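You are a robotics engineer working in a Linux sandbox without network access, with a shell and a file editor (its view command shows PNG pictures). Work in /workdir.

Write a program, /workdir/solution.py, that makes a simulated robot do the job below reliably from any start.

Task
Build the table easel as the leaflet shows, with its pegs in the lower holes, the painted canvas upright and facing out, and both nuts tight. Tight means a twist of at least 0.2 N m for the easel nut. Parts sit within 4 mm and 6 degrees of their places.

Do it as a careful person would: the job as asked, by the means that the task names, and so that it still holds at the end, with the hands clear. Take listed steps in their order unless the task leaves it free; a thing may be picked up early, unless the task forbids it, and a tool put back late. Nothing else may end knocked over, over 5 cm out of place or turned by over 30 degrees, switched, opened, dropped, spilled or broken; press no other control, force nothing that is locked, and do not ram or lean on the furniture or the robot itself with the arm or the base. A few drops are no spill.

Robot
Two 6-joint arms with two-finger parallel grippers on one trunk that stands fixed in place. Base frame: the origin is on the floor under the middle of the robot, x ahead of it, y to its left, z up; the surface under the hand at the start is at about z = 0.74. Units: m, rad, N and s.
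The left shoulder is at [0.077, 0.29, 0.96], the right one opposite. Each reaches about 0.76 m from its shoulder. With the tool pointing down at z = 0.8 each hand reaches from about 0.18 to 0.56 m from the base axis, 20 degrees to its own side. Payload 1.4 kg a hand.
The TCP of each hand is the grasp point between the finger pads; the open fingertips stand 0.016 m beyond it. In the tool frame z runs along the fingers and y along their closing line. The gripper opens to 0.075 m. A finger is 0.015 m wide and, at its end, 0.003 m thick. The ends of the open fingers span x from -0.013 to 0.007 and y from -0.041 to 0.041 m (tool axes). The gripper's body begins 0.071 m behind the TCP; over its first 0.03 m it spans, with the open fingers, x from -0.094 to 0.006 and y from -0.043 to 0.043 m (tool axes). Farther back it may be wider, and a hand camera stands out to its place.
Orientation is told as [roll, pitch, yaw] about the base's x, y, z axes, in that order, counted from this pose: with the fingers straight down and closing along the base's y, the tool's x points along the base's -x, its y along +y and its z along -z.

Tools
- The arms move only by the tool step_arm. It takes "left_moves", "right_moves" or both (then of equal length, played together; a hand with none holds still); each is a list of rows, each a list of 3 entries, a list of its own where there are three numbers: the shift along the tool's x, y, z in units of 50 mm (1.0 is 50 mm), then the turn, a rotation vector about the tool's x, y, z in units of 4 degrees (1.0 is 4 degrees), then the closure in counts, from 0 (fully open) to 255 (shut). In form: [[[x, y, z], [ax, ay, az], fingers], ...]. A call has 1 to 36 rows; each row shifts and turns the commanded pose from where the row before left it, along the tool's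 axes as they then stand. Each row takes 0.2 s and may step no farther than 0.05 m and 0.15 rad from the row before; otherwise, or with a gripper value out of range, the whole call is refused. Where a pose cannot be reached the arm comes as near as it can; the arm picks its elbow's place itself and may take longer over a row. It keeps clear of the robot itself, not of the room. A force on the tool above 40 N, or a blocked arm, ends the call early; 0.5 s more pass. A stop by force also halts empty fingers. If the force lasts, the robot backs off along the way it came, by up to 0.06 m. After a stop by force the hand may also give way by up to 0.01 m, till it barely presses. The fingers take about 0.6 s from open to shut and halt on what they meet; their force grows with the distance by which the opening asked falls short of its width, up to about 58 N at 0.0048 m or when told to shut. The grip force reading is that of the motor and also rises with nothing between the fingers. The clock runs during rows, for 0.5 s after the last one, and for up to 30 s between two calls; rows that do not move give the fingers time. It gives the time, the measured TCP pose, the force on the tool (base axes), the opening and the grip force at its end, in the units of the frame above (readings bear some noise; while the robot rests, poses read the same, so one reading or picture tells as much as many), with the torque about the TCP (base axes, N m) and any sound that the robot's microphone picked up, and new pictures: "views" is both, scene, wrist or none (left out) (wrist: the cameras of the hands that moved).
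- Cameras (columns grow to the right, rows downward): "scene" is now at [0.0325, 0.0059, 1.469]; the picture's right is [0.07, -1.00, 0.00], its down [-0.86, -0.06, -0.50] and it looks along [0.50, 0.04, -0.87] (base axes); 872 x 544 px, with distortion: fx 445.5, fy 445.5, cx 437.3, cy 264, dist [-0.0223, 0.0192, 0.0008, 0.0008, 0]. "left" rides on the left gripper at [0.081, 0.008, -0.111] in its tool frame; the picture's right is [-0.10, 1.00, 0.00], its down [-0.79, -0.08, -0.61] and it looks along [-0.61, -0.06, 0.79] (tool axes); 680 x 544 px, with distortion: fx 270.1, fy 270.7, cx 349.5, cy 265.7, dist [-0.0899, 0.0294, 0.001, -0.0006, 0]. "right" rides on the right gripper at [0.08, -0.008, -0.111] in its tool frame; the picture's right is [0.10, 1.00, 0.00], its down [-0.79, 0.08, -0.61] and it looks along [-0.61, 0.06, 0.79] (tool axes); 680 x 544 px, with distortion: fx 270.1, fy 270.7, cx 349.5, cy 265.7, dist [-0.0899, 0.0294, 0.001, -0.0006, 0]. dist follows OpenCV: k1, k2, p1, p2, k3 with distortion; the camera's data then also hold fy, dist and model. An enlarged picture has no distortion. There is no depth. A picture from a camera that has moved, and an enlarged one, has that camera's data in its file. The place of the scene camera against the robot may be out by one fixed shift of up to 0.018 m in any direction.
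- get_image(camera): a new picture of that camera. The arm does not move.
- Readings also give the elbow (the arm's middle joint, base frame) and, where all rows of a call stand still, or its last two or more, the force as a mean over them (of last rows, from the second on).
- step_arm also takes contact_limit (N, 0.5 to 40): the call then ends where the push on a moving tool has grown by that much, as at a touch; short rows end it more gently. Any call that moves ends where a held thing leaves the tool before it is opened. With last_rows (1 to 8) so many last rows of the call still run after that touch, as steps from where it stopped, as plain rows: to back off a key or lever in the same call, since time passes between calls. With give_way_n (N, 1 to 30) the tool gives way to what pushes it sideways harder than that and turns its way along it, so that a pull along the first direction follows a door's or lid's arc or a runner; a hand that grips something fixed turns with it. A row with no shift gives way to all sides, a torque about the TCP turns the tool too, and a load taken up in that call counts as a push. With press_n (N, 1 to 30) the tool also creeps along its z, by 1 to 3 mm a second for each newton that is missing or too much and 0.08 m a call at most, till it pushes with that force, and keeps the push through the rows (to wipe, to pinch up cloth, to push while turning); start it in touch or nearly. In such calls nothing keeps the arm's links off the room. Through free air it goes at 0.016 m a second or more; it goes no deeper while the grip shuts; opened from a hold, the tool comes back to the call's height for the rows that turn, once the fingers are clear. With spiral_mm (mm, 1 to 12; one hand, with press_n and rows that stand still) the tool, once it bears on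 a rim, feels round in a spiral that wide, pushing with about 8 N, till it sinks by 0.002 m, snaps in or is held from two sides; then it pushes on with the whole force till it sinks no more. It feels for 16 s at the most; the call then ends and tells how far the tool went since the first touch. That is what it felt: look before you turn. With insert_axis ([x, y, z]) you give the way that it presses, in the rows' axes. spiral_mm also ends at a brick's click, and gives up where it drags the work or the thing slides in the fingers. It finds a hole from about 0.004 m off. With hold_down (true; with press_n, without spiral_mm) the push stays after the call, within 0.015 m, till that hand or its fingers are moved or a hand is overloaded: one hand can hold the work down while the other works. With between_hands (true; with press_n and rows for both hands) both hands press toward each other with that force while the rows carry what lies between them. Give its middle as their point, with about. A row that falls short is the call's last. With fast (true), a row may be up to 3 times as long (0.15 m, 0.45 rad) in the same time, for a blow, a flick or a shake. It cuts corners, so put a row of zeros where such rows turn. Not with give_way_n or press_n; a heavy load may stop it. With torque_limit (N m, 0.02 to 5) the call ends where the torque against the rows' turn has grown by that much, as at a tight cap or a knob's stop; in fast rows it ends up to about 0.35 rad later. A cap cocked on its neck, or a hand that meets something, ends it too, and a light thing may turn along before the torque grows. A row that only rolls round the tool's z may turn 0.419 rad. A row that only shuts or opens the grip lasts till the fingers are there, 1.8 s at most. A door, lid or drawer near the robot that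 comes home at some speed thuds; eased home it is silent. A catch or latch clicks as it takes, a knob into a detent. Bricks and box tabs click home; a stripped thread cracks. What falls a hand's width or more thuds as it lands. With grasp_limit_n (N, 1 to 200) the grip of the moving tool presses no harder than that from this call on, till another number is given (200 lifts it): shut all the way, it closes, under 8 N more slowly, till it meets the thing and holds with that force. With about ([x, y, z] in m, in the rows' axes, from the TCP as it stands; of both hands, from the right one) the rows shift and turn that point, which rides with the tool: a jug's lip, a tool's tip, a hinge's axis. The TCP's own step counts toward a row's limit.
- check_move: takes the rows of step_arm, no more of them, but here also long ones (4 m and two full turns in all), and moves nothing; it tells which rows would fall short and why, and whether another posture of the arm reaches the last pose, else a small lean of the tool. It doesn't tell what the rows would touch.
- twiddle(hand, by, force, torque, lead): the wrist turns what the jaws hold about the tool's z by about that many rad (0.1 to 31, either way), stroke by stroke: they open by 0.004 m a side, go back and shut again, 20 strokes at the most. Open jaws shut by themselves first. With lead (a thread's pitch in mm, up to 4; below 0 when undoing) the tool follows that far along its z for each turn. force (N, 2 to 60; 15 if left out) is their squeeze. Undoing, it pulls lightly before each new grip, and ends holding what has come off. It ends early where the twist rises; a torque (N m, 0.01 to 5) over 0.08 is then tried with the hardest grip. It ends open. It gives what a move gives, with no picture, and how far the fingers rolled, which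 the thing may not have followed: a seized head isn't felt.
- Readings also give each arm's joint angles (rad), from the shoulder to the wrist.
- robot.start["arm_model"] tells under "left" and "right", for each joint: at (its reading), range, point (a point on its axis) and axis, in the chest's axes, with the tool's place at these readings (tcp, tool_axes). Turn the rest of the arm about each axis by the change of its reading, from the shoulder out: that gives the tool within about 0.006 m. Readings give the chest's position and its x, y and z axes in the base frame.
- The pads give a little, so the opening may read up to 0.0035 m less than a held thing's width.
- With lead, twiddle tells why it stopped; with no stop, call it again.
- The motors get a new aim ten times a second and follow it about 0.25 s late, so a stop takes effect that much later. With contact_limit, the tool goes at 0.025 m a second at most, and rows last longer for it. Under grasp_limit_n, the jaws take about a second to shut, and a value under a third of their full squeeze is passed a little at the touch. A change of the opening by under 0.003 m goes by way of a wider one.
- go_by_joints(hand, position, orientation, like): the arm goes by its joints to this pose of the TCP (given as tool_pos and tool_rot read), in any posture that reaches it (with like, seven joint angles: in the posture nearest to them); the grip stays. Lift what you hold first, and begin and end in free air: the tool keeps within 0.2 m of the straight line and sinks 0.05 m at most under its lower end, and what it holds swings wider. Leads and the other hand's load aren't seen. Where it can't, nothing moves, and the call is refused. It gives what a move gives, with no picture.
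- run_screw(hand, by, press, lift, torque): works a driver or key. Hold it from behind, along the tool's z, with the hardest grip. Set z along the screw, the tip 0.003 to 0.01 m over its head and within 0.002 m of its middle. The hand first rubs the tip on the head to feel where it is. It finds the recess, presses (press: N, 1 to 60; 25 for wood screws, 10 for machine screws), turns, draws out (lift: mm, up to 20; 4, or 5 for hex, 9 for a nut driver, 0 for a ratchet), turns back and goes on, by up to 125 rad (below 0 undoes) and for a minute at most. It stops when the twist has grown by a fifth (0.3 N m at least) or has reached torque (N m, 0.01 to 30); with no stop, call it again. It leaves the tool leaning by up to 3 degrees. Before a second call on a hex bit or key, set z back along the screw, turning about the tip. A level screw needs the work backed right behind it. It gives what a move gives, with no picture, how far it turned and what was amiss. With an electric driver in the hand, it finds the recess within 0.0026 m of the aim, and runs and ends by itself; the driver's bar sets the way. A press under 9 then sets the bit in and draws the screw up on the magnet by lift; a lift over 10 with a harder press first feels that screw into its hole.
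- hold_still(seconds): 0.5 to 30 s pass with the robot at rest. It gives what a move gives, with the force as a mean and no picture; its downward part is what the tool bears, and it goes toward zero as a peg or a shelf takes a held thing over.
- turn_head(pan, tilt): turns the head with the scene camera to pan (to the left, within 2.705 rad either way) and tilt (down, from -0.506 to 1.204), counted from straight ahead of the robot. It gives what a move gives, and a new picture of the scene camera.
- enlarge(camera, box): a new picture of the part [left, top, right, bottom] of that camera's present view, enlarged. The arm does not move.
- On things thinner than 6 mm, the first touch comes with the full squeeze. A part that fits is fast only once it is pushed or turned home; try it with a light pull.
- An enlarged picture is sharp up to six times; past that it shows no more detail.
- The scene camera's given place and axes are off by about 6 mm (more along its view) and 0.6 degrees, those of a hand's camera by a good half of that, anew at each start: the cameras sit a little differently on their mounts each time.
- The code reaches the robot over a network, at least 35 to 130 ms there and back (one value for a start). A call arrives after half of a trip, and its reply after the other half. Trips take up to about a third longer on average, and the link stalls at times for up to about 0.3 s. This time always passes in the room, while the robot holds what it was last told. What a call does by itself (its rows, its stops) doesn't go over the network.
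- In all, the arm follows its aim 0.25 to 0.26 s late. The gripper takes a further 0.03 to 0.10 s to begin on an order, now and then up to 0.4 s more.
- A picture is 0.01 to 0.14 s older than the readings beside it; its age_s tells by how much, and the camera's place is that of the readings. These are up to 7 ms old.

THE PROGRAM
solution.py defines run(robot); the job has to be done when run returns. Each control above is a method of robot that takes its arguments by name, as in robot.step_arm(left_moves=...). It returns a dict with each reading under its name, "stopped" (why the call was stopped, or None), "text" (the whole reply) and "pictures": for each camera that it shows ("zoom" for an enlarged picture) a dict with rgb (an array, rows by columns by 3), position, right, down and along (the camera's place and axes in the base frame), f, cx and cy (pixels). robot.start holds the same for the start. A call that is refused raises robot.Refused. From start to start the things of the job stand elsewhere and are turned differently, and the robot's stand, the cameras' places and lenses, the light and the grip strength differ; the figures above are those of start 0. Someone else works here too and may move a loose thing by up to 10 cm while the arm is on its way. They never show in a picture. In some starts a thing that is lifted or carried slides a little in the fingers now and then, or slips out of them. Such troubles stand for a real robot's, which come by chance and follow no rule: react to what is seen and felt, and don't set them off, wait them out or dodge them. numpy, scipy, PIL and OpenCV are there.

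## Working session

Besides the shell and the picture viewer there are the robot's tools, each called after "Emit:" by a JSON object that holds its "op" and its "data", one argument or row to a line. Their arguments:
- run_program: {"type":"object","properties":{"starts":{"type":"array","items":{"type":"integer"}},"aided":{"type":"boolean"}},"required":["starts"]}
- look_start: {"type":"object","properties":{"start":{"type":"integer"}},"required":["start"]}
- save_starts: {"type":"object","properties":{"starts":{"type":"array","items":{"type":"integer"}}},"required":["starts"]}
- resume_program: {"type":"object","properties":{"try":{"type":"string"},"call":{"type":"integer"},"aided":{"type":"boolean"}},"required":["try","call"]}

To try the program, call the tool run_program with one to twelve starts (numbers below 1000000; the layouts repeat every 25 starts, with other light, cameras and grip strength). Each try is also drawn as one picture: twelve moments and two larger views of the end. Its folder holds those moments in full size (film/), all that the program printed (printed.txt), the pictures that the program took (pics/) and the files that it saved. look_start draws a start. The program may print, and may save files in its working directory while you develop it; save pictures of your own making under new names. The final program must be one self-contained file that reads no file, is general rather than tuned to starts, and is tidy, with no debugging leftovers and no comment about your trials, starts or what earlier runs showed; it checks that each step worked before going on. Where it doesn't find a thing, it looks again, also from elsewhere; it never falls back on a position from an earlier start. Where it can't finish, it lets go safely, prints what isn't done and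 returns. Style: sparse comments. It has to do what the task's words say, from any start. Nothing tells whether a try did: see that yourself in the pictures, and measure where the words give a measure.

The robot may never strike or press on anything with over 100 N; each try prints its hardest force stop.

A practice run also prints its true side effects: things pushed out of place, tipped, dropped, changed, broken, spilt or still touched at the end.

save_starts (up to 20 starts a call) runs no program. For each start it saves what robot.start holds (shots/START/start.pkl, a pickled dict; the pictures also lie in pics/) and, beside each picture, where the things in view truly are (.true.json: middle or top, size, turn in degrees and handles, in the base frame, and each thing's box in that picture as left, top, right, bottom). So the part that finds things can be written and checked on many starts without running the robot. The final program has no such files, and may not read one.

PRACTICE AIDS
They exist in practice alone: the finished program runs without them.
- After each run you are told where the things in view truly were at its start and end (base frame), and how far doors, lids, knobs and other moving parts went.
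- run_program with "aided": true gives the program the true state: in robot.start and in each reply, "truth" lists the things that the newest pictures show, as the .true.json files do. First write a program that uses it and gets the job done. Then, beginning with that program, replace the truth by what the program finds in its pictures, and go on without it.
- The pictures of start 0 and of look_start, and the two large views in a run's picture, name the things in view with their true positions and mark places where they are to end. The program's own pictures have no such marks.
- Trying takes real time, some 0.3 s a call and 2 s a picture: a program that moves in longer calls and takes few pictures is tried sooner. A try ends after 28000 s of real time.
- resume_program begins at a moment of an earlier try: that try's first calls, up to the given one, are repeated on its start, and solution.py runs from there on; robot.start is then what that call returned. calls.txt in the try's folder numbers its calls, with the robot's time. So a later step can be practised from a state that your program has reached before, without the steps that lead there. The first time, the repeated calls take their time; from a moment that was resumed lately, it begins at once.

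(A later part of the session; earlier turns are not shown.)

```bash
cd /workdir/dev; cat arm.py belief.py
```

```text
import contextlib
from belief import *
from body import *
from vision import camera_pose

STIFFNESS = np.array([80, 80, 80, 10, 10, 10.])
FRICTION = np.array([4.0, 11.5, 8.5, 5.5, 5.5, 6.5]) / 1000
BACKLASH = np.array([2.4, 0.6, 0.2, 0.5, 1.2, 1.5]) / 1000
DROOP = np.array([0, 0.4, 0.5, 2, 1.3, 1.5]) / 1000
GIVE = np.array([0, 0.7, 0.6, 5, 7, 1]) / 1000
PLAY = np.diag((np.array([0.9, 0.7, 0.7, 1.0, 1.1, 1.5]) / 1000) ** 2)
LINK_MASS = np.triu(np.tile([1.47, 0.98, 0.47, 0.4, 0.75], (6, 1)), -1)
MASS = {'rail': 0.06, 'foot': 0.07, 'upright': 0.03, 'peg': 0.025, 'ledge': 0.075, 'canvas': 0.1, 'head': 0.06, 'nut': 0.04}
LEVER = np.array([0.55, 0.55, 0.45, 0.3, 0.24, 0.16])
WIDEST = 0.075


def closure(opening):
    return round(255 * (1 - min(opening, WIDEST) / WIDEST))


class Trouble(Exception):
    pass


class Refusal(Trouble):
    pass


class Overtime(Exception):
    pass


class JointError(Frame):
    """What the joints' true angles have beyond their readings."""

    def __init__(self, arm, parent):
        super().__init__(np.eye(4), parent)
        self.arm, self.q = arm, np.zeros(6)

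    def twists(self):
        _, P, A = chain(self.arm.side, self.arm.q)
        return adjoint(self.arm.base.T) @ np.vstack([np.cross(P, A).T, A.T])

    def bump(self, d):
        self.q = self.q + d
        self.arm.refresh()


class Arm:
    """Moves by true joint angles q; the commands make up for the readings' errors, friction and load."""

    def __init__(self, bench, name, start):
        self.bench, self.name, self.side = bench, name, SIDE[name]
        belief, shoulder = bench.belief, shift(0.06, 0.3 * self.side, 0.92)
        self.base = belief.add(Frame(shoulder @ pose(ry(-0.013)) @ inv(shoulder)), 0)
        self.zero = belief.add(JointError(self, self.base), 0)
        self.distrust(1)
        self.tool = belief.add(JointError(self, self.zero), PLAY)
        mount = inv(read_pose(start, name)) @ camera_pose(start['pictures'][name])
        self.camera = belief.add(Frame(mount, self.tool), spread((2.5, 2.5, 3.5), 0.25))
        self.held, self.width, self.fingers, self.command = None, 0., 0, None
        self.slack, self.lag = np.zeros(6), {1: FRICTION.copy(), -1: -FRICTION}
        self.read = read_joints(start, name)
        self.take(start)

    def distrust(self, share):
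        """Adds a share of the doubt that there is at first about the arm's mount and its joints' zeros."""
        self.bench.belief.loosen(self.base, share * spread((13, 6, 3), (0.25, 0.35, 0.1)), shift(0.06, 0.3 * self.side, 0.92))
        self.bench.belief.loosen(self.zero, share * np.diag(np.array([0.012, 0.008, 0.008, 0.05, 0.04, 0.05]) ** 2))

    def take(self, reply):
        T, q = read_pose(reply, self.name), read_joints(reply, self.name)
        here = fk(self.side, q)
        weight = np.repeat([4., 0.8], 3)
        J = jacobian(self.side, q) * weight[:, None]
        miss = np.r_[T[:3, 3] - here[:3, 3], rotvec(T[:3, :3] @ here[:3, :3].T)] * weight
        q = q + np.linalg.solve(J.T @ J + np.eye(6), J.T @ miss)
        keep = np.full(6, math.exp(-np.abs(q - self.read).max() / 0.06))
        self.bench.belief.fade(self.tool, keep, PLAY)
        self.tool.q = self.tool.q * keep
        self.slack = np.clip(self.slack - (q - self.read), -BACKLASH, BACKLASH)
        self.read, self.opening = q, reply[self.name + '_gripper_width']
        self.force, self.angles = np.array(reply[self.name + '_wrist_force']), list(reply[self.name + '_joint angles'])
        self.refresh()

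    def lagging(self):
        return np.zeros(6) if self.command is None else self.command - self.read + self.load(self.read) / STIFFNESS

    def bearing(self):
        """The joint torques with which the arm pushes on something."""
        lag = self.lagging()
        return STIFFNESS * (lag - np.clip(lag, -1.3 * FRICTION, 1.3 * FRICTION))

    def refresh(self):
        self.q = self.read + self.error(self.read + self.zero.q, self.bearing()) + self.slack
        self.tool.T = fk(self.side, self.q)

    def error(self, q, bearing=0.):
        T, P, A = chain(self.side, q)
        centres = np.array([(P[1] + P[2]) / 2, (P[2] + P[3]) / 2, P[3], P[4], apply(T, (-0.04, 0, -0.1))])
        moment = LINK_MASS @ centres - LINK_MASS.sum(1)[:, None] * P
        torque = 9.81 * (A[:, 1] * moment[:, 0] - A[:, 0] * moment[:, 1]) + self.load(q) - bearing
        return self.zero.q + self.tool.q + GIVE * torque + DROOP * np.tanh(torque / 0.05)

    def torques(self, q, force, point):
        """The joint torques of a force at a point of the tool frame."""
        T, P, A = chain(self.side, q)
        return np.cross(A, apply(T, point) - P) @ force

    def load(self, q):
        if not self.held:
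            return np.zeros(6)
        return self.torques(q, -9.81 * MASS[self.held.kind] * EZ, apply(self.held.T, self.held.shape.centre))

    @property
    def T(self):
        return self.tool.world

    def pose(self, q):
        return self.base.T @ fk(self.side, q)

    def solve(self, T, margin=0.03):
        q = ik(self.side, inv(self.base.T) @ T, margin)
        if q is not None and margin >= 0 and ((q - self.zero.q < LOW + margin) | (q - self.zero.q > HIGH - margin)).any():
            return None
        return q

    def balls(self, q=None, opening=None):
        q = self.q if q is None else q
        hand = hand_balls(self.opening if opening is None else opening)
        return np.vstack([moved(self.pose(q), hand), moved(self.base.T, link_balls(self.side, q))])

    def send(self, commands, fingers=None, **options):
        """Plays joint commands as rows, and gives the last reply."""
        self.fingers = self.fingers if fingers is None else fingers
        poses = [fk(self.side, self.command)]
        for q in commands:
            T = fk(self.side, q)
            n = int(max(np.divide(gap(poses[-1], T), (0.048, 0.145)))) + 1
            poses += [fk(self.side, self.command + (q - self.command) * k / n) for k in range(1, n + 1)]
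            self.command = q
        rows = [row_between(A, B, self.fingers) for A, B in zip(poses, poses[1:])]
        for k in range(0, len(rows), 36):
            try:
                reply = self.bench.call('step_arm', **{self.name + '_moves': rows[k:k + 36]}, **options)
            except Refusal:
                self.command = None
                raise
            if 'out of reach' in reply['text']:
                reply['stopped'] = reply['stopped'] or 'out of reach'
            if reply['stopped']:
                for arm in self.bench.arms:
                    arm.command = None
                break
        return reply

    def anchor(self, again=False):
        """Makes the command known again: where the arm stands if it is lost, else where it ought to be."""
        if self.command is None or again:
            if self.command is None:
                self.command = np.clip(self.read, LOW + 0.01, HIGH - 0.01)
            T = fk(self.side, self.command)
            with contextlib.suppress(Refusal):
                self.bench.call('go_by_joints', hand=self.name, position=T[:3, 3].tolist(), orientation=euler_of(T), like=self.angles)

    def aims(self, path):
        """The commands that lead through true joint angles, and the way that each joint last went."""
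        commands, way, at = [], np.zeros(6), self.q
        for q in path:
            turn = np.where(np.abs(q - at) > 0.0015, np.sign(q - at), 0)
            way, at = np.where(turn != 0, turn, way), np.where(turn != 0, q, at)
            lag = np.select([way > 0, way < 0], [self.lag[1], self.lag[-1]], (self.lag[1] + self.lag[-1]) / 2)
            slack = np.where(way != 0, -way * BACKLASH, self.slack)
            commands.append(np.clip(q - self.error(q) - slack + lag - self.load(q) / STIFFNESS, LOW + 0.005, HIGH - 0.005))
        return commands, way

    def follow(self, path, free=True, fingers=None, **options):
        self.anchor()
        before, start = self.read, self.q
        commands, way = self.aims(path)
        reply = self.send(commands + commands[-1:], fingers, **options)
        self.check(reply)
        if free:
            if len(path) > 12 or (np.abs(self.lagging() - way * FRICTION) > 0.005 + FRICTION * (1.4 - np.abs(way) * 0.7)).any():
                self.anchor(True)
            lag, stuck = self.lagging(), np.abs(self.read - before) < 0.3 * np.abs(path[-1] - start)
            for sign in (1, -1):
                gain = np.where((way == sign) & (np.abs(lag - sign * FRICTION) < 0.016), 0.3 + 0.4 * stuck, 0)
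                self.lag[sign] = self.lag[sign] + gain * (lag - self.lag[sign])
            self.slack = np.where((way != 0) & (np.abs(self.read - before) > 0.02), -way * BACKLASH, self.slack)
            self.refresh()

    def holding(self):
        return self.opening > self.width - 0.006

    def check(self, reply):
        if self.held and not self.holding():
            raise Trouble('the %s slipped out of the fingers' % self.held.kind)
        if reply['stopped']:
            raise Trouble('the %s arm was stopped: %s' % (self.name, reply['stopped']))
        return reply

    def travel(self, route, fingers=None):
        path = []
        for a, b in zip(route, route[1:]):
            n = int(max(np.abs(b - a) @ LEVER / 0.045, np.abs(b - a).sum() / 0.16)) + 2
            t = np.arange(1, n + 1) / n
            path += list(a + np.outer(0.6 * t + 0.2 - 0.2 * np.cos(np.pi * t), b - a))
        self.follow(path, True, fingers)

    def steps(self, goal, speed=0.06, start=None):
        """True joint angles along a straight line to the goal pose, one for each row."""
        start = self.T if start is None else start
        far, turn = gap(start, goal)
        n = int(max(far / (0.2 * speed), turn / 0.08)) + 1
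        return self.path([blend(start, goal, k / n) for k in range(1, n + 1)])

    def path(self, poses):
        path = [self.solve(T, -1) for T in poses]
        if any(q is None for q in path):
            raise Trouble('a move of the %s arm is out of reach' % self.name)
        return path

    def line(self, goal, speed=0.06, free=True):
        self.follow(self.steps(goal, speed), free)

    def settle(self, goal, mm_within, deg_within=0.8, tries=5, at=None):
        """Corrects till the point at (a pose in the tool frame) is within the limits, along its own axes, of where the goal puts it."""
        at = np.eye(4) if at is None else at
        for _ in range(tries + 1):
            miss = offset(goal @ at, self.T @ at)
            if (np.abs(miss[:3]) * 1000 <= mm_within).all() and (np.degrees(np.abs(miss[3:])) <= deg_within).all() or _ == tries:
                return miss
            self.line(goal)

    def push(self, poses, force, point, moment=np.zeros(3)):
        """Leads the tool through poses while a point of it (tool frame) pushes with a force and twists with a moment."""
        self.anchor()
        path = self.path(poses)
        more = [(self.torques(q, force, point) + chain(self.side, q)[2] @ moment) * (1 / STIFFNESS + GIVE) for q in path]
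        return self.check(self.send(np.add(self.aims(path)[0], more)))

    def rest(self):
        """The command under which the arm bears on nothing."""
        return self.read + (self.lag[1] + self.lag[-1]) / 2 - self.load(self.q) / STIFFNESS

    def grip(self, opening, force=200):
        """Opens to a width, or shuts with a force if that is 0."""
        self.anchor()
        self.send([self.rest()] * 2, closure(opening), grasp_limit_n=force)
        for _ in range(4):
            before = self.opening
            self.anchor()
            self.send([self.command])
            if abs(self.opening - before) < 0.0004:
                break
from parts import *


class Frame:
    """An uncertain pose within a parent frame; a part, if it has a kind."""

    def __init__(self, T, parent=None, kind=None):
        self.T, self.parent, self.kind = T.copy(), parent, kind
        self.shape = SHAPES.get(kind)

    @property
    def world(self):
        return self.T if self.parent is None else self.parent.world @ self.T

    @property
    def middle(self):
        return apply(self.world, self.shape.centre)

    @property
    def solid(self):
        return self.world, self.shape

    def lineage(self):
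        return [self] + ([] if self.parent is None else self.parent.lineage())

    def twists(self):
        return adjoint(self.world)

    def bump(self, d):
        self.T = self.T @ nudge(d)


class Belief:
    """One Kalman filter over the errors of all frames: cameras, arms and parts."""

    def __init__(self):
        self.slots, self.P = {}, np.zeros((0, 0))

    def add(self, frame, cov):
        n = len(self.P)
        self.slots[frame] = slice(n, n + 6)
        self.P = np.pad(self.P, (0, 6))
        self.P[n:, n:] = cov
        return frame

    def rates(self, frame, base):
        """How each error moves frame against base, along and about frame's own axes."""
        A = np.zeros((6, len(self.P)))
        for sign, end in ((1, frame), (-1, base)):
            for f in end.lineage() if end else ():
                A[:, self.slots[f]] += sign * f.twists()
        return adjoint(inv(frame.world)) @ A

    def doubt(self, frame, base):
        A = self.rates(frame, base)
        return A @ self.P @ A.T

    def loosen(self, frame, cov, at=None):
        """Adds doubt, given in the frame's own axes or in those of the pose at."""
        M = np.eye(6) if at is None else adjoint(inv(frame.world) @ at)
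        s = self.slots[frame]
        self.P[s, s] += M @ cov @ M.T

    def widen(self, frame, base, surprise, suspects):
        """Adds the doubt that lets each suspect frame account, up to its limit, for a surprise in how frame lies to base."""
        A = self.rates(frame, base)
        for suspect, limit in suspects.items():
            s = self.slots[suspect]
            B = A[:, s] @ self.P[s, s]
            step = B.T @ np.linalg.solve(B @ A[:, s].T + spread(0.1, 0.1), surprise)
            self.P[s, s] += np.outer(step, step) * (limit / max(limit, np.abs(step).max())) ** 2

    def fade(self, frame, keep, cov):
        """Forgets the share 1 - keep of each of a frame's errors, in favour of cov."""
        s = self.slots[frame]
        self.P[s] *= keep[:, None]
        self.P[:, s] *= keep
        self.P[s, s] += cov * np.sqrt(np.outer(1 - keep ** 2, 1 - keep ** 2))

    def snapshot(self):
        """Gives a function that takes back all that is learnt from now on."""
        P, states = self.P.copy(), [(f, dict(vars(f))) for f in self.slots]

        def undo():
            self.P = P.copy()
            for frame, state in states:
                vars(frame).update(state)
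        return undo

    def put(self, frame, parent, T, cov):
        frame.parent, frame.T = parent, T.copy()
        self.fade(frame, np.zeros(6), cov)

    def turn(self, frame, T):
        """Gives a symmetric part other axes."""
        s, M = self.slots[frame], adjoint(inv(T))
        self.P[s] = M @ self.P[s]
        self.P[:, s] = self.P[:, s] @ M.T
        frame.T = frame.T @ T

    def attach(self, frame, parent):
        F = np.eye(len(self.P))
        F[self.slots[frame]] = self.rates(frame, parent)
        self.P = F @ self.P @ F.T
        frame.T, frame.parent = frame.world if parent is None else inv(parent.world) @ frame.world, parent

    def measure(self, frame, base, T, seen, floor):
        """Takes in that frame is best thought at T within base, after a look worth the information seen."""
        done = np.zeros(len(self.P))
        for _ in range(3):
            A = self.rates(frame, base)
            S = A @ self.P @ A.T + floor
            miss = offset(frame.world, T if base is None else base.world @ T) + A @ done
            step = self.P @ A.T @ np.linalg.solve(S, miss) - done
            for f, s in self.slots.items():
                f.bump(step[s])
            done += step
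        B = A @ self.P
        self.P = self.P - B.T @ np.linalg.solve(np.eye(6) + seen @ S, seen) @ B
        self.P = (self.P + self.P.T) / 2

    def insist(self, frame, base, T, cov):
        """Takes in that frame lies at T within base, give or take cov."""
        W, S = frame.world, self.doubt(frame, base) + spread(0.01, 0.01)
        W = W @ nudge(S @ np.linalg.solve(S + cov, offset(W, T if base is None else base.world @ T)))
        self.measure(frame, base, W if base is None else inv(base.world) @ W, np.linalg.inv(cov), spread(0.01, 0.01))
```

```bash
cd /workdir/dev; sed -n 300,372p job.py; cat bench.py
```

```text
    def present(self, arm, slot):
        """Carries the held part to just before its slot, and sets the cameras on it."""
        self.guide(slot)
        self.go(arm, arm.path([self.aim() @ inv(slot.key) @ slot.shifts[0] @ inv(arm.held.T)])[0])
        self.shaken()
        self.shown.clear()
        self.feel(arm)
        self.glance(arm, arm.held)
        self.eyes = self.observers(arm, slot.mouth + 0.003)
        self.mark('over ' + slot.kind)

    def release(self, arm, slot):
        """Lets go of a part in its slot and checks that it sits there; if not, grips it again to push it home."""
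        part, parent = arm.held, slot.on[0] if slot.kind in ('upright', 'peg') else self.slots[0]
        for last in (False, False, True):
            grasp = self.present_grasp(arm)
            self.shove(arm, 0, 0)
            self.let_go(arm, 0.008)
            self.shaken()
            self.belief.attach(part, parent.part)
            if slot.kind == 'upright':
                part.T = part.T @ mm(z=14) @ pose(rx(-0.018)) @ mm(z=-14)
            fit = self.glance(arm, part).get(part)
            if not (fit and fit.good):
                self.belief.loosen(part, spread(3, 3), part.world @ shift(*part.shape.centre))
                if not self.watch([arm, None], [part] + [s.part for s in slot.on], part.world, 1.3 * slot.span)[0] >= {part}:
                    self.belief.attach(part, None)
                    self.unsure = True
                    raise Trouble('the %s has not stayed in its place' % part.kind)
            place = self.aim() @ inv(self.key)
            miss = offset(place, part.world)
            self.note('placed', miss)
            if last or (np.abs(miss[:3]).max() < 0.0024 and np.abs(miss[3:] * (1, part.kind != 'peg', 1)).max() < 0.08):
                break
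            self.seize(arm, part, grasp)
            self.lay_canvas(arm, slot) if slot.kind == 'canvas' else self.home(arm, 5)
        self.unsteady()
        slot.part = part
        self.belief.insist(part, parent.part, inv(parent.part.world) @ place, PLAYS[slot.kind])

    def lay_foot(self, arm, slot):
        self.enter(arm)
        self.home(arm, 4)

    lay_upright = lay_foot

    def lay_peg(self, arm, slot):
        self.enter(arm)
        for force, wiggle, near in ((0.5, 0, 0.001), (2, 1, 0.001), (3, 2, 0.002), (4, 2, 0.003)):
            self.shove(arm, -0.001, force, wiggle)
            self.shaken(1.5)
            miss = self.inspect(arm, slot.mouth)
            if np.abs(miss[:2]).max() > 0.003:
                break
            if miss[2] < near:
                return
        raise Trouble('the peg does not go home')

    def lay_ledge(self, arm, slot):
        """Tilted a little, it takes the upright far from the hand first, and then leads that one along."""
        hand = inv(arm.held.T)[0, 3]
        far, near = sorted(slot.on, key=lambda s: s.T[0, 3] * hand)
        for base in (far, near):
            self.guide(slot, base, math.copysign(TILT, far.T[0, 3]))
            self.enter(arm, above=0.003 if base is far else 0.002)
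        self.guide(slot)
        self.home(arm, 2.5)

    lay_head = lay_ledge

    def lay_canvas(self, arm, slot):
        arm.line(self.tool_at(arm, 0.013, (0, -0.004)))
import collections
from arm import *
from find import *

KIT = ['rail', 'foot', 'foot', 'upright', 'upright', 'peg', 'peg', 'ledge', 'canvas', 'head', 'nut', 'nut']
CANVAS_STAND = mm(0, 118, 6)
TRUNK = (SAME, Shape([(-200, 70, -130, 130, 700, 1600)]))


class Bench:
    """The robot, its cameras and what is known of the things on the table."""

    def __init__(self, robot):
        self.robot, self.belief, self.deadline = robot, Belief(), 3000
        self.things, self.fixtures, self.boards, self.head, self.shown = [], [TRUNK], [], None, set()
        self.chance = np.random.default_rng(0)
        self.arms = [Arm(self, name, robot.start) for name in ('left', 'right')]
        self.lenses = {name: {k: v for k, v in p.items() if k != 'rgb'} | {'size': np.array(p['rgb'].shape[1::-1])}
                       for name, p in robot.start['pictures'].items()}

    def call(self, control, **arguments):
        try:
            reply = getattr(self.robot, control)(**arguments)
        except self.robot.Refused as refusal:
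            raise Refusal(refusal)
        if 'left_tool_pos' in reply:
            for arm in self.arms:
                arm.take(reply)
        if reply.get('time_s', 0) > self.deadline:
            raise Overtime('it has taken too long')
        return reply

    def other(self, arm):
        return self.arms[arm is self.arms[0]]

    def add(self, kind, T, cov):
        self.things.append(self.belief.add(Frame(T, None, kind), cov))
        return self.things[-1]

    def shoot(self, arm=None, at=None, zoom=1.):
        """A view from an arm's camera or the head's, enlarged around a point if there is one."""
        eye, name = (arm.camera, arm.name) if arm else (self.head, 'scene')
        if at is None:
            return View(self.call('get_image', camera=name)['pictures'][name], eye)
        x = apply(inv(eye.world), at)
        return View(self.enlarged(name, x[:2] / x[2], zoom), eye)

    def enlarged(self, name, slope, zoom):
        lens = self.lenses[name]
        r2, half = min(slope @ slope, 1.5), lens['size'] / zoom / 2
        u = slope * (1 + lens['dist'][0] * r2 + lens['dist'][1] * r2 * r2) * lens['f'] + (lens['cx'], lens['cy'])
        u = np.clip(u, half, lens['size'] - half)
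        return self.call('enlarge', camera=name, box=[int(k) for k in np.r_[u - half, u + half]])['pictures']['zoom']

    def screens(self, but=()):
        return [t.solid for t in self.things if t not in but] + [(SAME, Balls(a.balls())) for a in self.arms]

    @staticmethod
    def blur(view, W, P, rough=False):
        """The error that a look at the points P leaves, however well the edges fit, for their frame W."""
        centre = P.mean(0)
        ray = centre - apply(inv(W), view.eye)
        floor = spread(0.08 + 0.3 * np.linalg.norm(ray), 0.12) + rough * spread(2, 0.4)
        extent = np.cov(P.T) + 1e-6 * np.eye(3)
        floor[3:, 3:] += 0.00011 ** 2 * np.linalg.inv(np.trace(extent) * np.eye(3) - extent)
        floor[:3, :3] += np.outer(ray, ray) * (0.002 + 0.00012 / (0.001 + P.std(0).max())) ** 2
        return adjoint(shift(*centre)) @ floor @ adjoint(shift(*centre)).T

    def sight(self, view, group, least=0.72, rough=False):
        """Fits things that move together to a view and, if they are seen there, learns from it."""
        root = group[0]
        W = root.world
        cov = self.belief.doubt(root, view.frame) + self.blur(view, W, root.shape.P, rough)
        fit = search(view, W, cov, [(inv(W) @ t.world, t.shape) for t in group], self.screens(group))
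        plain = fit.count >= 60 and fit.quality > least + 0.16
        fit.good = fit.count >= 14 and fit.quality > least and fit.cost < (150 if plain else 22)
        if fit.good:
            self.shown.update(group)
            if fit.cost > 16:
                suspects = {f: 1 for f in root.lineage() if f.kind} | {arm.tool: 0.006 for arm in self.arms}
                self.belief.widen(root, view.frame, offset(W, fit.W), suspects)
            self.belief.measure(root, view.frame, inv(view.T) @ fit.W, fit.seen, self.blur(view, W, fit.trace.P, rough))
        self.trace(view, group, fit)
        return fit

    def ground(self, thing):
        """Takes in that a thing rests on what is under it."""
        balls, under = moved(thing.world, SKIN[thing.kind]), [t.solid for t in self.things if t is not thing]
        lifts = np.arange(0.012, -0.012, -0.0005)
        k = next((k for k, dz in enumerate(lifts) if clearance(balls + (0, 0, dz, 0), under) < -0.0007), 0)
        if k:
            M = adjoint(inv(thing.world) @ shift(*thing.middle))
            self.belief.insist(thing, None, shift(z=lifts[k - 1]) @ thing.world, M @ spread((300, 300, 1), 300) @ M.T)

    def trace(self, view, group, fit):
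        pass

    def note(self, *words):
        pass

    def showing(self, view, things):
        seen = [view.project(apply(t.world, SKIN[t.kind][:, :3])) for t in things]
        return [t for t, (u, z) in zip(things, seen) if (view.inside(u) & (z > 0.02)).mean() > 0.2]

    def survey_view(self):
        zoom = 1300 / self.lenses['scene']['f']
        return View(stitch([self.enlarged('scene', np.array([u, v]), zoom) for v in (-0.17, 0.2) for u in (-0.6, 0, 0.6)]), self.head)

    def survey(self):
        """Finds the boards, what lies ready on them, the table's edge and the leaflet."""
        picture = self.call('turn_head', pan=0, tilt=0.95)['pictures']['scene']
        self.head = self.belief.add(Frame(camera_pose(picture)), spread(9, 0.5))
        view = self.survey_view()
        chart = Chart(view, TABLE + 0.006, self.screens(), [])
        X = chart.place(np.indices(Chart.SIZE).transpose(1, 2, 0))
        on_table = np.cumsum(cv2.blur(chart.bare.astype(np.float32), (301, 3)) > 0.3, 0) > 0
        for kind, side in (('upright board', 1), ('canvas board', -1)):
            vote = (chart.board + 0.6 * chart.wood) * on_table
            spots = chart.oblongs(vote, SHAPES[kind].high[0] * 2, 0.3, np.radians(np.arange(-105, -74, 2.5)), 1, X[..., 1] * side > 0.05)
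            board = self.add(kind, spots[0][1], spread((9, 9, 0.1), (0.02, 0.02, 2.5)))
            if not self.sight(view, [board], 0.55, True).good:
                raise Trouble('the %s is not to be seen' % kind)
            self.boards.append(board)
        lying = LYING @ pose(rz(np.pi)) @ mm(z=-116.5)
        ready = [('upright', 0, mm(0, y, 20) @ lying, spread((1.5, 0.3, 3), (0.2, 1, 0.5))) for y in (-125, -75)]
        ready += [('peg', 1, mm(x, -108.5, 12.5), spread((1, 2, 0.4), (1, 1, 2))) for x in (30, 85)]
        ready += [('canvas', 1, CANVAS_STAND, spread((2, 1, 0.3), (1.5, 0.3, 0.7)))]
        for kind, k, T, cov in ready:
            thing = self.add(kind, SAME, 0)
            self.belief.put(thing, self.boards[k], T, cov)
            self.belief.attach(thing, None)
        self.discover(view, on_table)
        for thing in self.things[2:7]:
            self.sight(view, [thing])
        chart = Chart(view, TABLE, self.screens(), [b.solid for b in self.boards])
        rows = cv2.blur((chart.bare & (chart.light > -0.3)).astype(np.float32), (1, 9))[:, 230:530] > 0.5
        self.edge = chart.place((np.percentile(rows.argmax(0), 35), 0))[0]
        clear = (chart.bare | ~chart.shown | (chart.red > 0.03) & (chart.red < 0.22) | (chart.yellow > 0.1) & (chart.red > 0))
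        tape = (chart.red < -0.3) & (chart.yellow < -0.4) & (X[..., 1] < 0)
        self.clear = cv2.medianBlur(((clear | tape) & (X[..., 0] > self.edge)).astype(np.uint8), 15) > 0
        self.table = chart
        paper = chart.shown & (chart.yellow < -0.15) & (np.abs(chart.red + 0.1) < 0.12) & (chart.light > -0.1) & (X[..., 0] > 0.6)
        paper = X[cv2.erode((paper & (np.abs(X[..., 1]) < 0.35)).astype(np.uint8), np.ones((9, 9))) > 0] * 1000
        if len(paper):
            x = np.percentile(paper[:, 0], 0.1) - 12
            self.fixtures.append((SAME, Shape([(x, x + 200, paper[:, 1].min() - 15, paper[:, 1].max() + 15, 740, 1030)])))
        self.table.view, self.on_table, self.board_home = None, on_table, self.boards[1].world.copy()

    def missing(self):
        return list((collections.Counter(KIT) - collections.Counter(t.kind for t in self.things)).elements())

    def forget(self, thing):
        if any(arm.held is thing for arm in self.arms):
            self.belief.loosen(thing, spread(3, 2))
        elif thing.kind == 'canvas':
            if gap(thing.world, self.boards[1].world @ CANVAS_STAND)[0] < 0.12:
                self.belief.put(thing, self.boards[1], CANVAS_STAND, 0)
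            self.belief.attach(thing, None)
            self.belief.loosen(thing, spread((8, 4, 1), (2, 1, 3)))
        elif thing in self.things:
            self.things.remove(thing)

    def discover(self, view, wanted=None):
        """Looks for the missing parts anywhere in a view."""
        chart = Chart(view, TABLE + 0.016, self.screens(self.boards), [b.solid for b in self.boards])
        found = []
        for kind, fit in find_parts(chart, self.missing(), self.screens(self.boards), [t.solid for t in self.things[2:]], wanted):
            M, ray = adjoint(shift(*SHAPES[kind].centre)), unit(fit.W[:3, 3] - view.eye) @ fit.W[:3, :3]
            cov = spread(2, (5, 2, 2) if kind in BARS else 8)
            cov[:3, :3] += np.outer(ray, ray) * 0.004 ** 2
            found.append(self.add(kind, fit.W, M @ cov @ M.T))
            self.sight(view, found[-1:])
        for thing in found:
            self.ground(thing)
        self.note('found', [(t.kind, t.middle) for t in found], 'missing', self.missing())
```

```bash
cd /workdir/dev; cat handle.py
```

```text
from plan import *


# How deep (mm) the canvas is in its stand, and how far (degrees) it leans: half as far as would jam it.
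LEANS = np.array([(deep, 0) for deep in range(28, 17, -2)] + [(min(17, 56 / a - a / 15), a) for a in np.arange(0.7, 11, 0.7)])


class Handler(Planner):
    """Looks at parts, takes them and puts them down."""

    unsure, tried = False, None

    def load(self, arm):
        return moved(arm.held.T, SKIN[arm.held.kind]) if arm.held else None

    def go(self, arm, q, opening=None):
        """Takes an arm to joint angles, clear of everything."""
        route = self.room(arm).route(arm.q, q, arm.opening if opening is None else max(opening, arm.opening), self.load(arm))
        if route is None:
            raise Trouble('there is no way for the %s arm' % arm.name)
        arm.travel(route, None if opening is None else closure(opening))

    def parking(self, arm):
        return pose(rz(1.2 * arm.side) @ DOWN, (0.13, 0.56 * arm.side, 0.98))

    def park(self, arm):
        if gap(arm.T, self.parking(arm))[0] > 0.05:
            self.go(arm, arm.solve(self.parking(arm), -1))

    def glance(self, arm, first=None):
        """Looks through a hand's camera at all that it shows, and gives the fits."""
        view, undo = self.shoot(arm), self.belief.snapshot()
        shown = sorted(self.showing(view, self.things), key=lambda t: (t is first, -t.shape.radius))
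        fits = self.sights(view, shown)
        resting = [t for t in shown if t.parent is None and t is not self.slots[0].part and fits[t].count > 25]
        if len(resting) > 2 and sum(fits[t].good for t in resting) < len(resting) / 2:
            for lead in [resting] + [[t] for t in resting[:5]] + [None]:
                undo()
                arm.refresh()
                if lead:
                    arm.distrust(0.3)
                    again = self.sights(view, [t for t in shown if [t] != lead]) if self.sight(view, lead, 0.5, True).good else {}
                    if sum(again[t].good for t in resting if t in again) >= max(2, 0.6 * len(resting)):
                        fits |= again
                        break
            self.note('lost', arm.name, lead and len(lead))
        if any(fit.count > 40 and fit.quality < 0.4 and thing in self.loose() for thing, fit in fits.items()):
            self.unsure = True
        return fits

    def sights(self, view, things):
        return {t: self.sight(view, [t], 0.6 if t in self.boards else 0.72, t in self.boards) for t in things}

    def lens(self, arm):
        return self.lenses[arm.name if arm else 'scene']

    def zoom(self, arm, T, at, span):
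        return float(np.clip(self.lens(arm)['size'][1] * apply(inv(T), at)[2] / self.lens(arm)['f'] / span, 1.05, 6))

    def look(self, arm, groups, at, span):
        """An enlarged look at a point, span wide, through a hand's camera or the head's."""
        view = self.shoot(arm, at, self.zoom(arm, (arm.camera if arm else self.head).world, at, span))
        return [self.sight(view, group) for group in groups]

    def prospect(self, arm, parts, K, span, q=None):
        """The doubt that a look would leave about each part, in the axes of the pose K; with q, from those joint angles."""
        T = self.head.world if arm is None else arm.camera.world if q is None else arm.pose(q) @ arm.camera.T
        view = Outlook(self.lens(arm), Frame(T), K[:3, 3], self.zoom(arm, T, K[:3, 3], span))
        bodies = [(SAME, Balls(a.balls(q if a is arm else None))) for a in self.arms]
        doubts = []
        for part in parts:
            t = Trace(view, K, [part.solid], [o.solid for o in self.things if o is not part] + bodies, 14.)
            if len(t) < 10:
                doubts.append(spread(50, 1.5))
                continue
            J = t.rates(t.n)
            doubts.append(np.linalg.inv(J.T @ J / max(1., len(t) / 30.) ** 0.5 + np.linalg.inv(spread(50, 1.5))) + self.blur(view, K, t.P))
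        return doubts

    def vantage(self, arm, parts, K, span, weights, room):
        """Joint angles from which a hand's camera best shows how the parts lie to each other, beside the other cameras."""
        known = sum(np.linalg.inv(sum(self.prospect(eye, parts, K, span))) for eye in (self.other(arm), None))
        rng, best = self.chance, (math.sqrt(weights @ np.diag(np.linalg.inv(known))), None)
        before, count = best[0], 0
        heading = math.atan2(K[1, 3] - 0.3 * arm.side, K[0, 3] - 0.06)
        for _ in range(700):
            yaw, pitch, swing, roll = rng.uniform((-0.5, -1.4, -1.2, -1.9), (0.5, 0, 1.2, 1.9))
            R = rz(heading + yaw) @ ry(pitch) @ rx(swing) @ rz(roll) @ DOWN
            subject = apply(arm.camera.T, unit(rng.uniform((-0.8, -0.75, 1), (0.8, 0.1, 1))) * rng.uniform(0.12, 0.26))
            q = arm.solve(pose(R, K[:3, 3] - R @ subject), 0.1)
            if q is None or room.gap(q, WIDEST) < 0.025:
                continue
            doubt = np.linalg.inv(known + np.linalg.inv(sum(self.prospect(arm, parts, K, span, q))))
            best = min(best, (math.sqrt(weights @ np.diag(doubt)) + 1e-4 * np.abs(q - arm.q) @ LEVER, q), key=lambda b: b[0])
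            count += 1
            if count == 45:
                break
        self.note('vantage', before * 1000, best[0] * 1000, count)
        return best[1] if before > 0.0004 and best[0] < 0.8 * before else None

    def watch(self, eyes, parts, K, span):
        """Looks at parts around the pose K through the cameras that show them; gives those seen, and those missed."""
        seen, missed = set(), set()
        for eye in eyes:
            shown = [p for p, d in zip(parts, self.prospect(eye, parts, K, span)) if d[0, 0] < 0.04 ** 2]
            if len(shown) > 1 or (shown and eye and eye.held):
                for part, fit in zip(shown, self.look(eye, [[p] for p in shown], K[:3, 3], span)):
                    (seen if fit.good else missed if fit.count > 20 else set()).add(part)
        return seen, missed - seen

    def review(self):
        """Looks over the whole table and finds the parts that have moved."""
        for arm in self.arms:
            self.park(arm)
        view = self.survey_view()
        if self.slots[0].part and not self.slots[1].part and not self.sight(view, [self.slots[0].part]).good:
            self.slots[0].part = None
        for board in self.boards:
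            self.belief.loosen(board, spread((5, 5, 0), (0, 0, 2)))
            self.sight(view, [board], 0.55, True)
        for thing in self.loose():
            if thing.parent is None:
                self.belief.loosen(thing, spread(1.5, 1), thing.world @ shift(*thing.shape.centre))
                fit = self.sight(view, [thing])
                if not fit.good and fit.count > 25:
                    self.forget(thing)
                    if thing in self.things:
                        self.sight(view, [thing])
        if self.missing():
            self.discover(view, self.on_table)
        self.unsure = False

    def in_sight(self, view, points, bodies):
        u, z = view.project(points)
        seen = view.inside(u, 20) & (z > 0.02)
        for T, shape in self.solids(self.boards) + [(SAME, Balls(balls)) for balls in bodies]:
            seen[seen] = ~shape.hides(apply(inv(T), points[seen]), apply(inv(T), view.eye), 0.006)
        return seen

    def lookout(self, arm, grid, worth):
        """Seeks the joint angles from which a hand's camera sees most of what is worth seeing: its worth, the arm, they and the points."""
        room, best = Room(arm, self.solids()), (0, arm, arm.q, worth < 0)
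        for k in range(420):
            q = self.chance.uniform((-0.9, 0, -1.2, -1.1, -0.8, -1.9), (0.9, 1, 0.2, 0.1, 0.8, 1.9))
            q[3] -= q[1] + q[2]
            q = q if k < 220 else best[2] + self.chance.normal(0, 0.13, 6)
            if arm.solve(arm.pose(q), 0.08) is not None and q[2] > -1.3:
                view = Outlook(self.lens(arm), Frame(arm.pose(q) @ arm.camera.T), grid[0], 1)
                ray = view.eye - grid
                seen = self.in_sight(view, grid, [arm.balls(q, WIDEST)]) & (ray[:, 2] > 1.6 * (ray * ray).sum(1))
                if worth @ seen > best[0] and room.gap(q, WIDEST) > 0.03:
                    best = worth @ seen, arm, q, seen
        return best

    def hunt(self, kinds, spare=0):
        """Looks for missing parts through the hands' cameras, first where the head cannot see; spare looks go to any kind."""
        grid = np.stack(np.meshgrid(np.arange(self.edge, 0.81, 0.025), np.arange(-0.64, 0.62, 0.025), [TABLE + 0.01]), -1).reshape(-1, 3)
        apart = np.min([b.shape.distance(apply(inv(b.world), grid)) for b in self.boards], 0)
        likely = self.on_table[self.table.cells(grid)] * ramp(apart, 0.24, 0.06)
        grid, likely = grid[likely > 0], likely[likely > 0]
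        overview = Outlook(self.lens(None), self.head, grid[0], 1)
        worth = likely * np.where(self.in_sight(overview, grid, [a.balls() for a in self.arms]), 0.015, 1.)
        for look in range(12):
            if not [kind for kind in self.missing() if kind in kinds or look < spare]:
                break
            _, arm, q, seen = max((self.lookout(arm, grid, worth) for arm in self.arms), key=lambda o: o[0])
            self.park(self.other(arm))
            self.go(arm, q, WIDEST)
            self.glance(arm)
            self.discover(self.shoot(arm), self.on_table)
            worth[seen] *= 0.15

    def calibrate(self, arm):
        """Learns an arm's errors from looks at the things on its side."""
        board = self.boards[arm.side < 0].world[:3, 3]
        for x, y, z, yaw, pitch, roll in ((-0.06, 0, 0.93, 0, 15, 0), (-0.08, -0.07, 0.88, -65, 10, 15), (-0.09, -0.14, 0.9, 20, 30, -20)):
            R = ry(-math.radians(pitch)) @ rx(math.radians(roll) * arm.side) @ rz(math.radians(yaw) * arm.side) @ DOWN
            for up in (0, 0.03, 0.06):
                q = arm.solve(pose(R, (min(board[0], 0.48) + x, board[1] + y * arm.side, z + up)))
                if q is not None and self.room(arm).gap(q, WIDEST) > 0.03:
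                    self.go(arm, q)
                    self.glance(arm)
                    break

    def close_look(self, arm, part, at):
        """Makes sure of a part from just above it."""
        self.belief.loosen(part, spread(1, 0.7), part.world @ shift(*part.shape.centre))
        fit = self.glance(arm, part).get(part)
        closer = self.look(arm, [[part]], at, min(0.16, 4 * part.shape.radius))[0]
        if not (fit and fit.good) and not (closer.good and closer.quality > 0.85):
            self.forget(part)
            self.unsure = True
        if self.unsure:
            raise Trouble('a part is not where it was')

    def surround(self, arm, part, grasp, goal, above):
        near = blend(goal, above, 0.45)
        arm.follow(arm.steps(near), True, closure(grasp.open))
        arm.settle(near, (2, 1.5, 2), 1.2, 3)
        arm.line(goal, 0.04)
        miss = arm.settle(goal, (1.2, 1.5, 1.2), 1.2, 3)
        self.note('take', part.kind, miss)
        if np.abs(miss[:3]).max() > 0.004:
            arm.line(above)
            raise Trouble('the fingers did not get around the %s' % part.kind)

    def approach(self, arm, part, grasp):
        """Goes near a part for a close look; gives the tool pose for the grasp, and the one to come from."""
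        self.tried = arm, grasp.final
        above = self.room(arm).way_out(part.world @ grasp.T, grasp.open)
        if above is None:
            raise Trouble('the %s is not to be reached' % part.kind)
        self.go(arm, arm.solve(above), grasp.open + 0.008)
        self.close_look(arm, part, (part.world @ grasp.T)[:3, 3])
        room, goal = self.room(arm), part.world @ grasp.T
        rise = next((z for z in np.arange(0, 0.004, 0.0005) if room.cost(shift(z=z) @ goal, grasp.open) < NEVER), None)
        above = None if rise is None else room.way_out(shift(z=rise) @ goal, grasp.open)
        if above is None:
            raise Trouble('the %s lies otherwise than it seemed' % part.kind)
        return shift(z=rise) @ goal, above

    def seize(self, arm, part, grasp):
        goal, above = self.approach(arm, part, grasp)
        self.surround(arm, part, grasp, goal, above)
        arm.grip(0, 8 if grasp.skew else 45)
        for _ in range(3):
            # Wider than a peg: the fingertips have the chocks beside it.
            if part.kind == 'peg' and arm.opening > 0.0127:
                self.note('chocks', arm.opening)
                higher = shift(z=0.0012) @ arm.T
                arm.grip(grasp.open)
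                arm.settle(higher, 0.5, 1.2, 3)
                arm.grip(0, 45)
        self.note('width', arm.opening, grasp.width)
        if not -0.005 < arm.opening - grasp.width < 0.003 + 0.025 * grasp.skew + 0.012 * grasp.slant:
            arm.grip(grasp.open)
            arm.line(above)
            self.unsure = True
            raise Trouble('the fingers missed the %s' % part.kind)
        arm.held, arm.width = part, grasp.width - 0.001
        self.belief.attach(part, arm.tool)

    def take(self, arm, part, grasp):
        self.park(self.other(arm))
        self.seize(arm, part, grasp)
        if grasp.skew:
            self.tilt_out(arm, part, grasp)
        else:
            up = self.lift(self.room(arm), part.kind, part.world, grasp)
            arm.line(shift(z=0.03) @ arm.T if up is None else up @ inv(part.world @ grasp.T) @ arm.T, 0.04)
        self.held_flat(arm, grasp)
        self.feel(arm)

    def tilt_out(self, arm, canvas, grasp):
        """Leans the pinched canvas forward in its stand till it lies flat between the pads, and draws it out in a firm grip."""
        stand, hold, skew, poses = pose(rz(yaw_of(canvas.world)), canvas.world[:3, 3]), inv(canvas.T), grasp.skew, []
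        for deep, lean in zip(LEANS[:, 0] / 1000, np.radians(LEANS[:, 1])):
            W = stand @ shift(0, 0.0075, 0.03 - deep) @ pose(rx(lean)) @ mm(y=-7)
            for skew in np.maximum(skew - np.radians([1.5, 1, 0.5, 0]), 0):
                inside, outside = (W @ shift(z=z) @ PIVOT @ pose(rx(skew - grasp.skew)) @ inv(PIVOT) @ hold for z in (0, deep + 0.006))
                if all(arm.solve(T, 0.035) is not None for T in (inside, outside)):
                    break
            poses.append(inside)
            if skew < 0.01 and deep < 0.016:
                break
        arm.push(poses + poses[-1:] * 2, 3 * grasp.skew * stand[:3, 1] + 0.5 * EZ, apply(inv(arm.T), stand[:3, 3]))
        self.note('leant', math.degrees(grasp.skew), math.degrees(lean), math.degrees(skew), arm.opening, offset(poses[-1], arm.T))
        arm.follow(arm.path(poses[-1:]) + arm.steps(outside, 0.04) + arm.steps(shift(z=0.008) @ outside, 0.04, outside), False, grasp_limit_n=200)
        arm.grip(0, 45)
        self.note('width', arm.opening, grasp.width)
        canvas.T = inv(grasp.final.T) @ grasp.T @ canvas.T

    def held_flat(self, arm, grasp):
        """Takes in that the pads have drawn the part in between them."""
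        M, loose = adjoint(grasp.final.T), 1 + 8 * grasp.skew + 30 * grasp.slant
        self.belief.loosen(arm.held, spread((0.7 * loose, 3, 0.7 * loose), (4, 1.5 * loose, 4)), arm.T)
        self.belief.insist(arm.held, arm.tool, inv(grasp.final.T), M @ spread((300, 0.4 * loose, 300), (0.8 * loose, 300, 0.8 * loose)) @ M.T)

    def feel(self, arm):
        """Finds how the held part lies in the fingers now."""
        part = arm.held
        before = part.T  #dev
        for size in (0.5, 3, 7):
            self.belief.loosen(part, spread((size, 0.05 * size, size), (0.2 * size, 2 * size, 0.2 * size)), arm.T)
            if self.look(arm, [[part]], arm.T[:3, 3], min(0.2, 4 * part.shape.radius) * (1 + size / 8))[0].good:
                self.note('feel', size, offset(SAME, part.T @ inv(before)))
                return
        raise Trouble('the %s is not to be seen in the hand' % part.kind)

    def let_go(self, arm, spare=0.012):
        part = arm.held
        self.belief.attach(part, None)
        self.belief.loosen(part, spread(1, 1), arm.T)
        arm.held, opening = None, arm.width + 0.002 + spare
        arm.grip(opening)
        self.back_off(arm, opening)

    def back_off(self, arm, opening):
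        room = self.room(arm)
        away = room.way_out(arm.T, opening)
        if away is None:
            away = room.way_out(arm.T, opening, far=0.03)
        arm.line(arm.T @ shift(z=-0.03) if away is None else away)

    @staticmethod
    def present_grasp(arm):
        grasp = Grasp((0, 0, 0), EY, -EZ, 0, arm.width * 1000)
        grasp.T = inv(arm.held.T)
        return grasp

    def put_down(self, arm, W):
        """Lays the held part at W, where it rests on the table or a board."""
        part = arm.held
        above = self.lift(self.room(arm), part.kind, W, self.present_grasp(arm))
        if above is None:
            raise Trouble('the %s cannot be put there' % part.kind)
        self.go(arm, arm.solve(above))
        self.feel(arm)
        self.glance(arm, part)
        near = shift(z=0.008) @ W @ inv(part.T)
        arm.line(near)
        arm.settle(near, 2, 0.8, 3, part.T)
        arm.line(shift(z=-0.0015) @ W @ inv(part.T), 0.03, False)
        self.note('down', offset(W, part.world))
        self.let_go(arm)
        self.glance(arm, part)
        self.ground(part)

    def hand_over(self, giver, grasp, W):
        """Holds a part out at W for the other hand to take."""
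        part, taker = giver.held, self.other(giver)
        self.park(taker)
        self.go(giver, giver.path([W @ inv(part.T)])[0])
        self.feel(giver)
        self.seize(taker, part, grasp)
        giver.held = None
        giver.grip(0.03)
        self.back_off(giver, 0.03)
        self.held_flat(taker, grasp)
        self.feel(taker)
        self.park(giver)

    def draw_near(self, canvas, arm, hook, way):
        """Slides the canvas's board along a way, with the canvas between the open fingers."""
        board, before, sense = self.boards[1], self.boards[1].world, np.sign(offset(way[0], way[-1])[1])
        self.park(self.other(arm))
        self.surround(arm, canvas, hook, *self.approach(arm, canvas, hook))
        poses = [board.world @ inv(before) @ B @ inv(board.world) @ canvas.world @ mm(y=13 * sense) @ hook.T for B in way]
        pull = 2 * sense * board.world[:3, 1]
        arm.push([blend(arm.T, poses[0], t) for t in (0.3, 0.6)] + poses + poses[-1:] * 2, pull, FINGERTIP)
        self.note('drawn', arm.name, math.degrees(hook.skew), offset(way[0], way[-1]), offset(poses[-1], arm.T))
        riders, short = self.riders(board), (arm.T - poses[-1])[:3, 3] * (1, 1, 0)
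        for rider in riders:
            self.belief.attach(rider, board)
        board.T = shift(*short) @ board.world @ inv(before) @ way[-1]
        self.belief.loosen(board, spread((6, 4, 0), (0, 0, 3)), canvas.world)
        self.belief.loosen(canvas, spread((5, 1, 0), (1, 0, 0.5)))
        try:
            arm.line(shift(*-0.005 * pull) @ arm.T, free=False)
            self.back_off(arm, hook.open)
            self.glance(arm, canvas)
        finally:
            for rider in riders:
                self.belief.attach(rider, None)
        self.note('board', offset(self.board_home, board.world))
        self.review()

    def drag(self, part, found):
        """Draws a part that cannot be gripped where it lies to a better place, under a fingertip."""
        arm, poses, way = found
        self.tried = arm, part
        self.note('drag', part.kind, arm.name, len(poses), poses[0][:3, 2], poses[0][:3, 3], poses[-1][:3, 3])
        self.park(self.other(arm))
        self.go(arm, arm.solve(Room(arm, self.solids()).way_out(shift(z=0.006) @ poses[0], 0)), 0.03)
        self.close_look(arm, part, poses[0][:3, 3])
        change = shift(*(part.world @ inv(way[0]) @ poses[0] - poses[0])[:3, 3])
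        poses = [change @ blend(A, B, t) for A, B in zip(poses, poses[1:]) for t in (0, 1 / 3, 2 / 3)] + [change @ poses[-1]] * 3
        arm.follow(arm.steps(shift(z=0.006) @ poses[0]), True, closure(0))
        arm.settle(shift(z=0.004) @ poses[0], 1.5, 1.5, 2)
        arm.push(poses[:1] * 2, -2 * EZ, FINGERTIP)
        arm.push(poses[:1] * 2, -4.5 * EZ, FINGERTIP)
        lead = np.zeros(3)
        for k in [*range(0, len(poses) - 3, 6), len(poses) - 2, len(poses) - 2]:
            arm.push(poses[k:k + 7], -4.5 * EZ + lead, FINGERTIP)
            lead = np.clip(lead + 110 * (poses[k:k + 7][-1] - arm.T)[:3, 3] * (1, 1, 0), -3, 3)
        self.note('dragged', (arm.T - poses[-1])[:3, 3] * 1000, arm.force)
        at = shift(*arm.T[:3, 3])
        self.belief.put(part, None, shift(*(arm.T - poses[-1])[:3, 3] * (1, 1, 0)) @ change @ way[-1], spread(1, 3))
        self.belief.loosen(part, spread((6, 6, 2), (1, 1, 10)), at)
        arm.push([arm.T] * 2, 0 * EZ, FINGERTIP)
        arm.line(shift(z=0.007) @ arm.T, free=False)
        self.back_off(arm, 0)
        arm.grip(0.05)
        fit = self.glance(arm, part).get(part)
        if fit and fit.good:
            self.note('lies', offset(change @ way[-1], part.world))
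            self.ground(part)
        else:
            self.forget(part)
        self.review()
```

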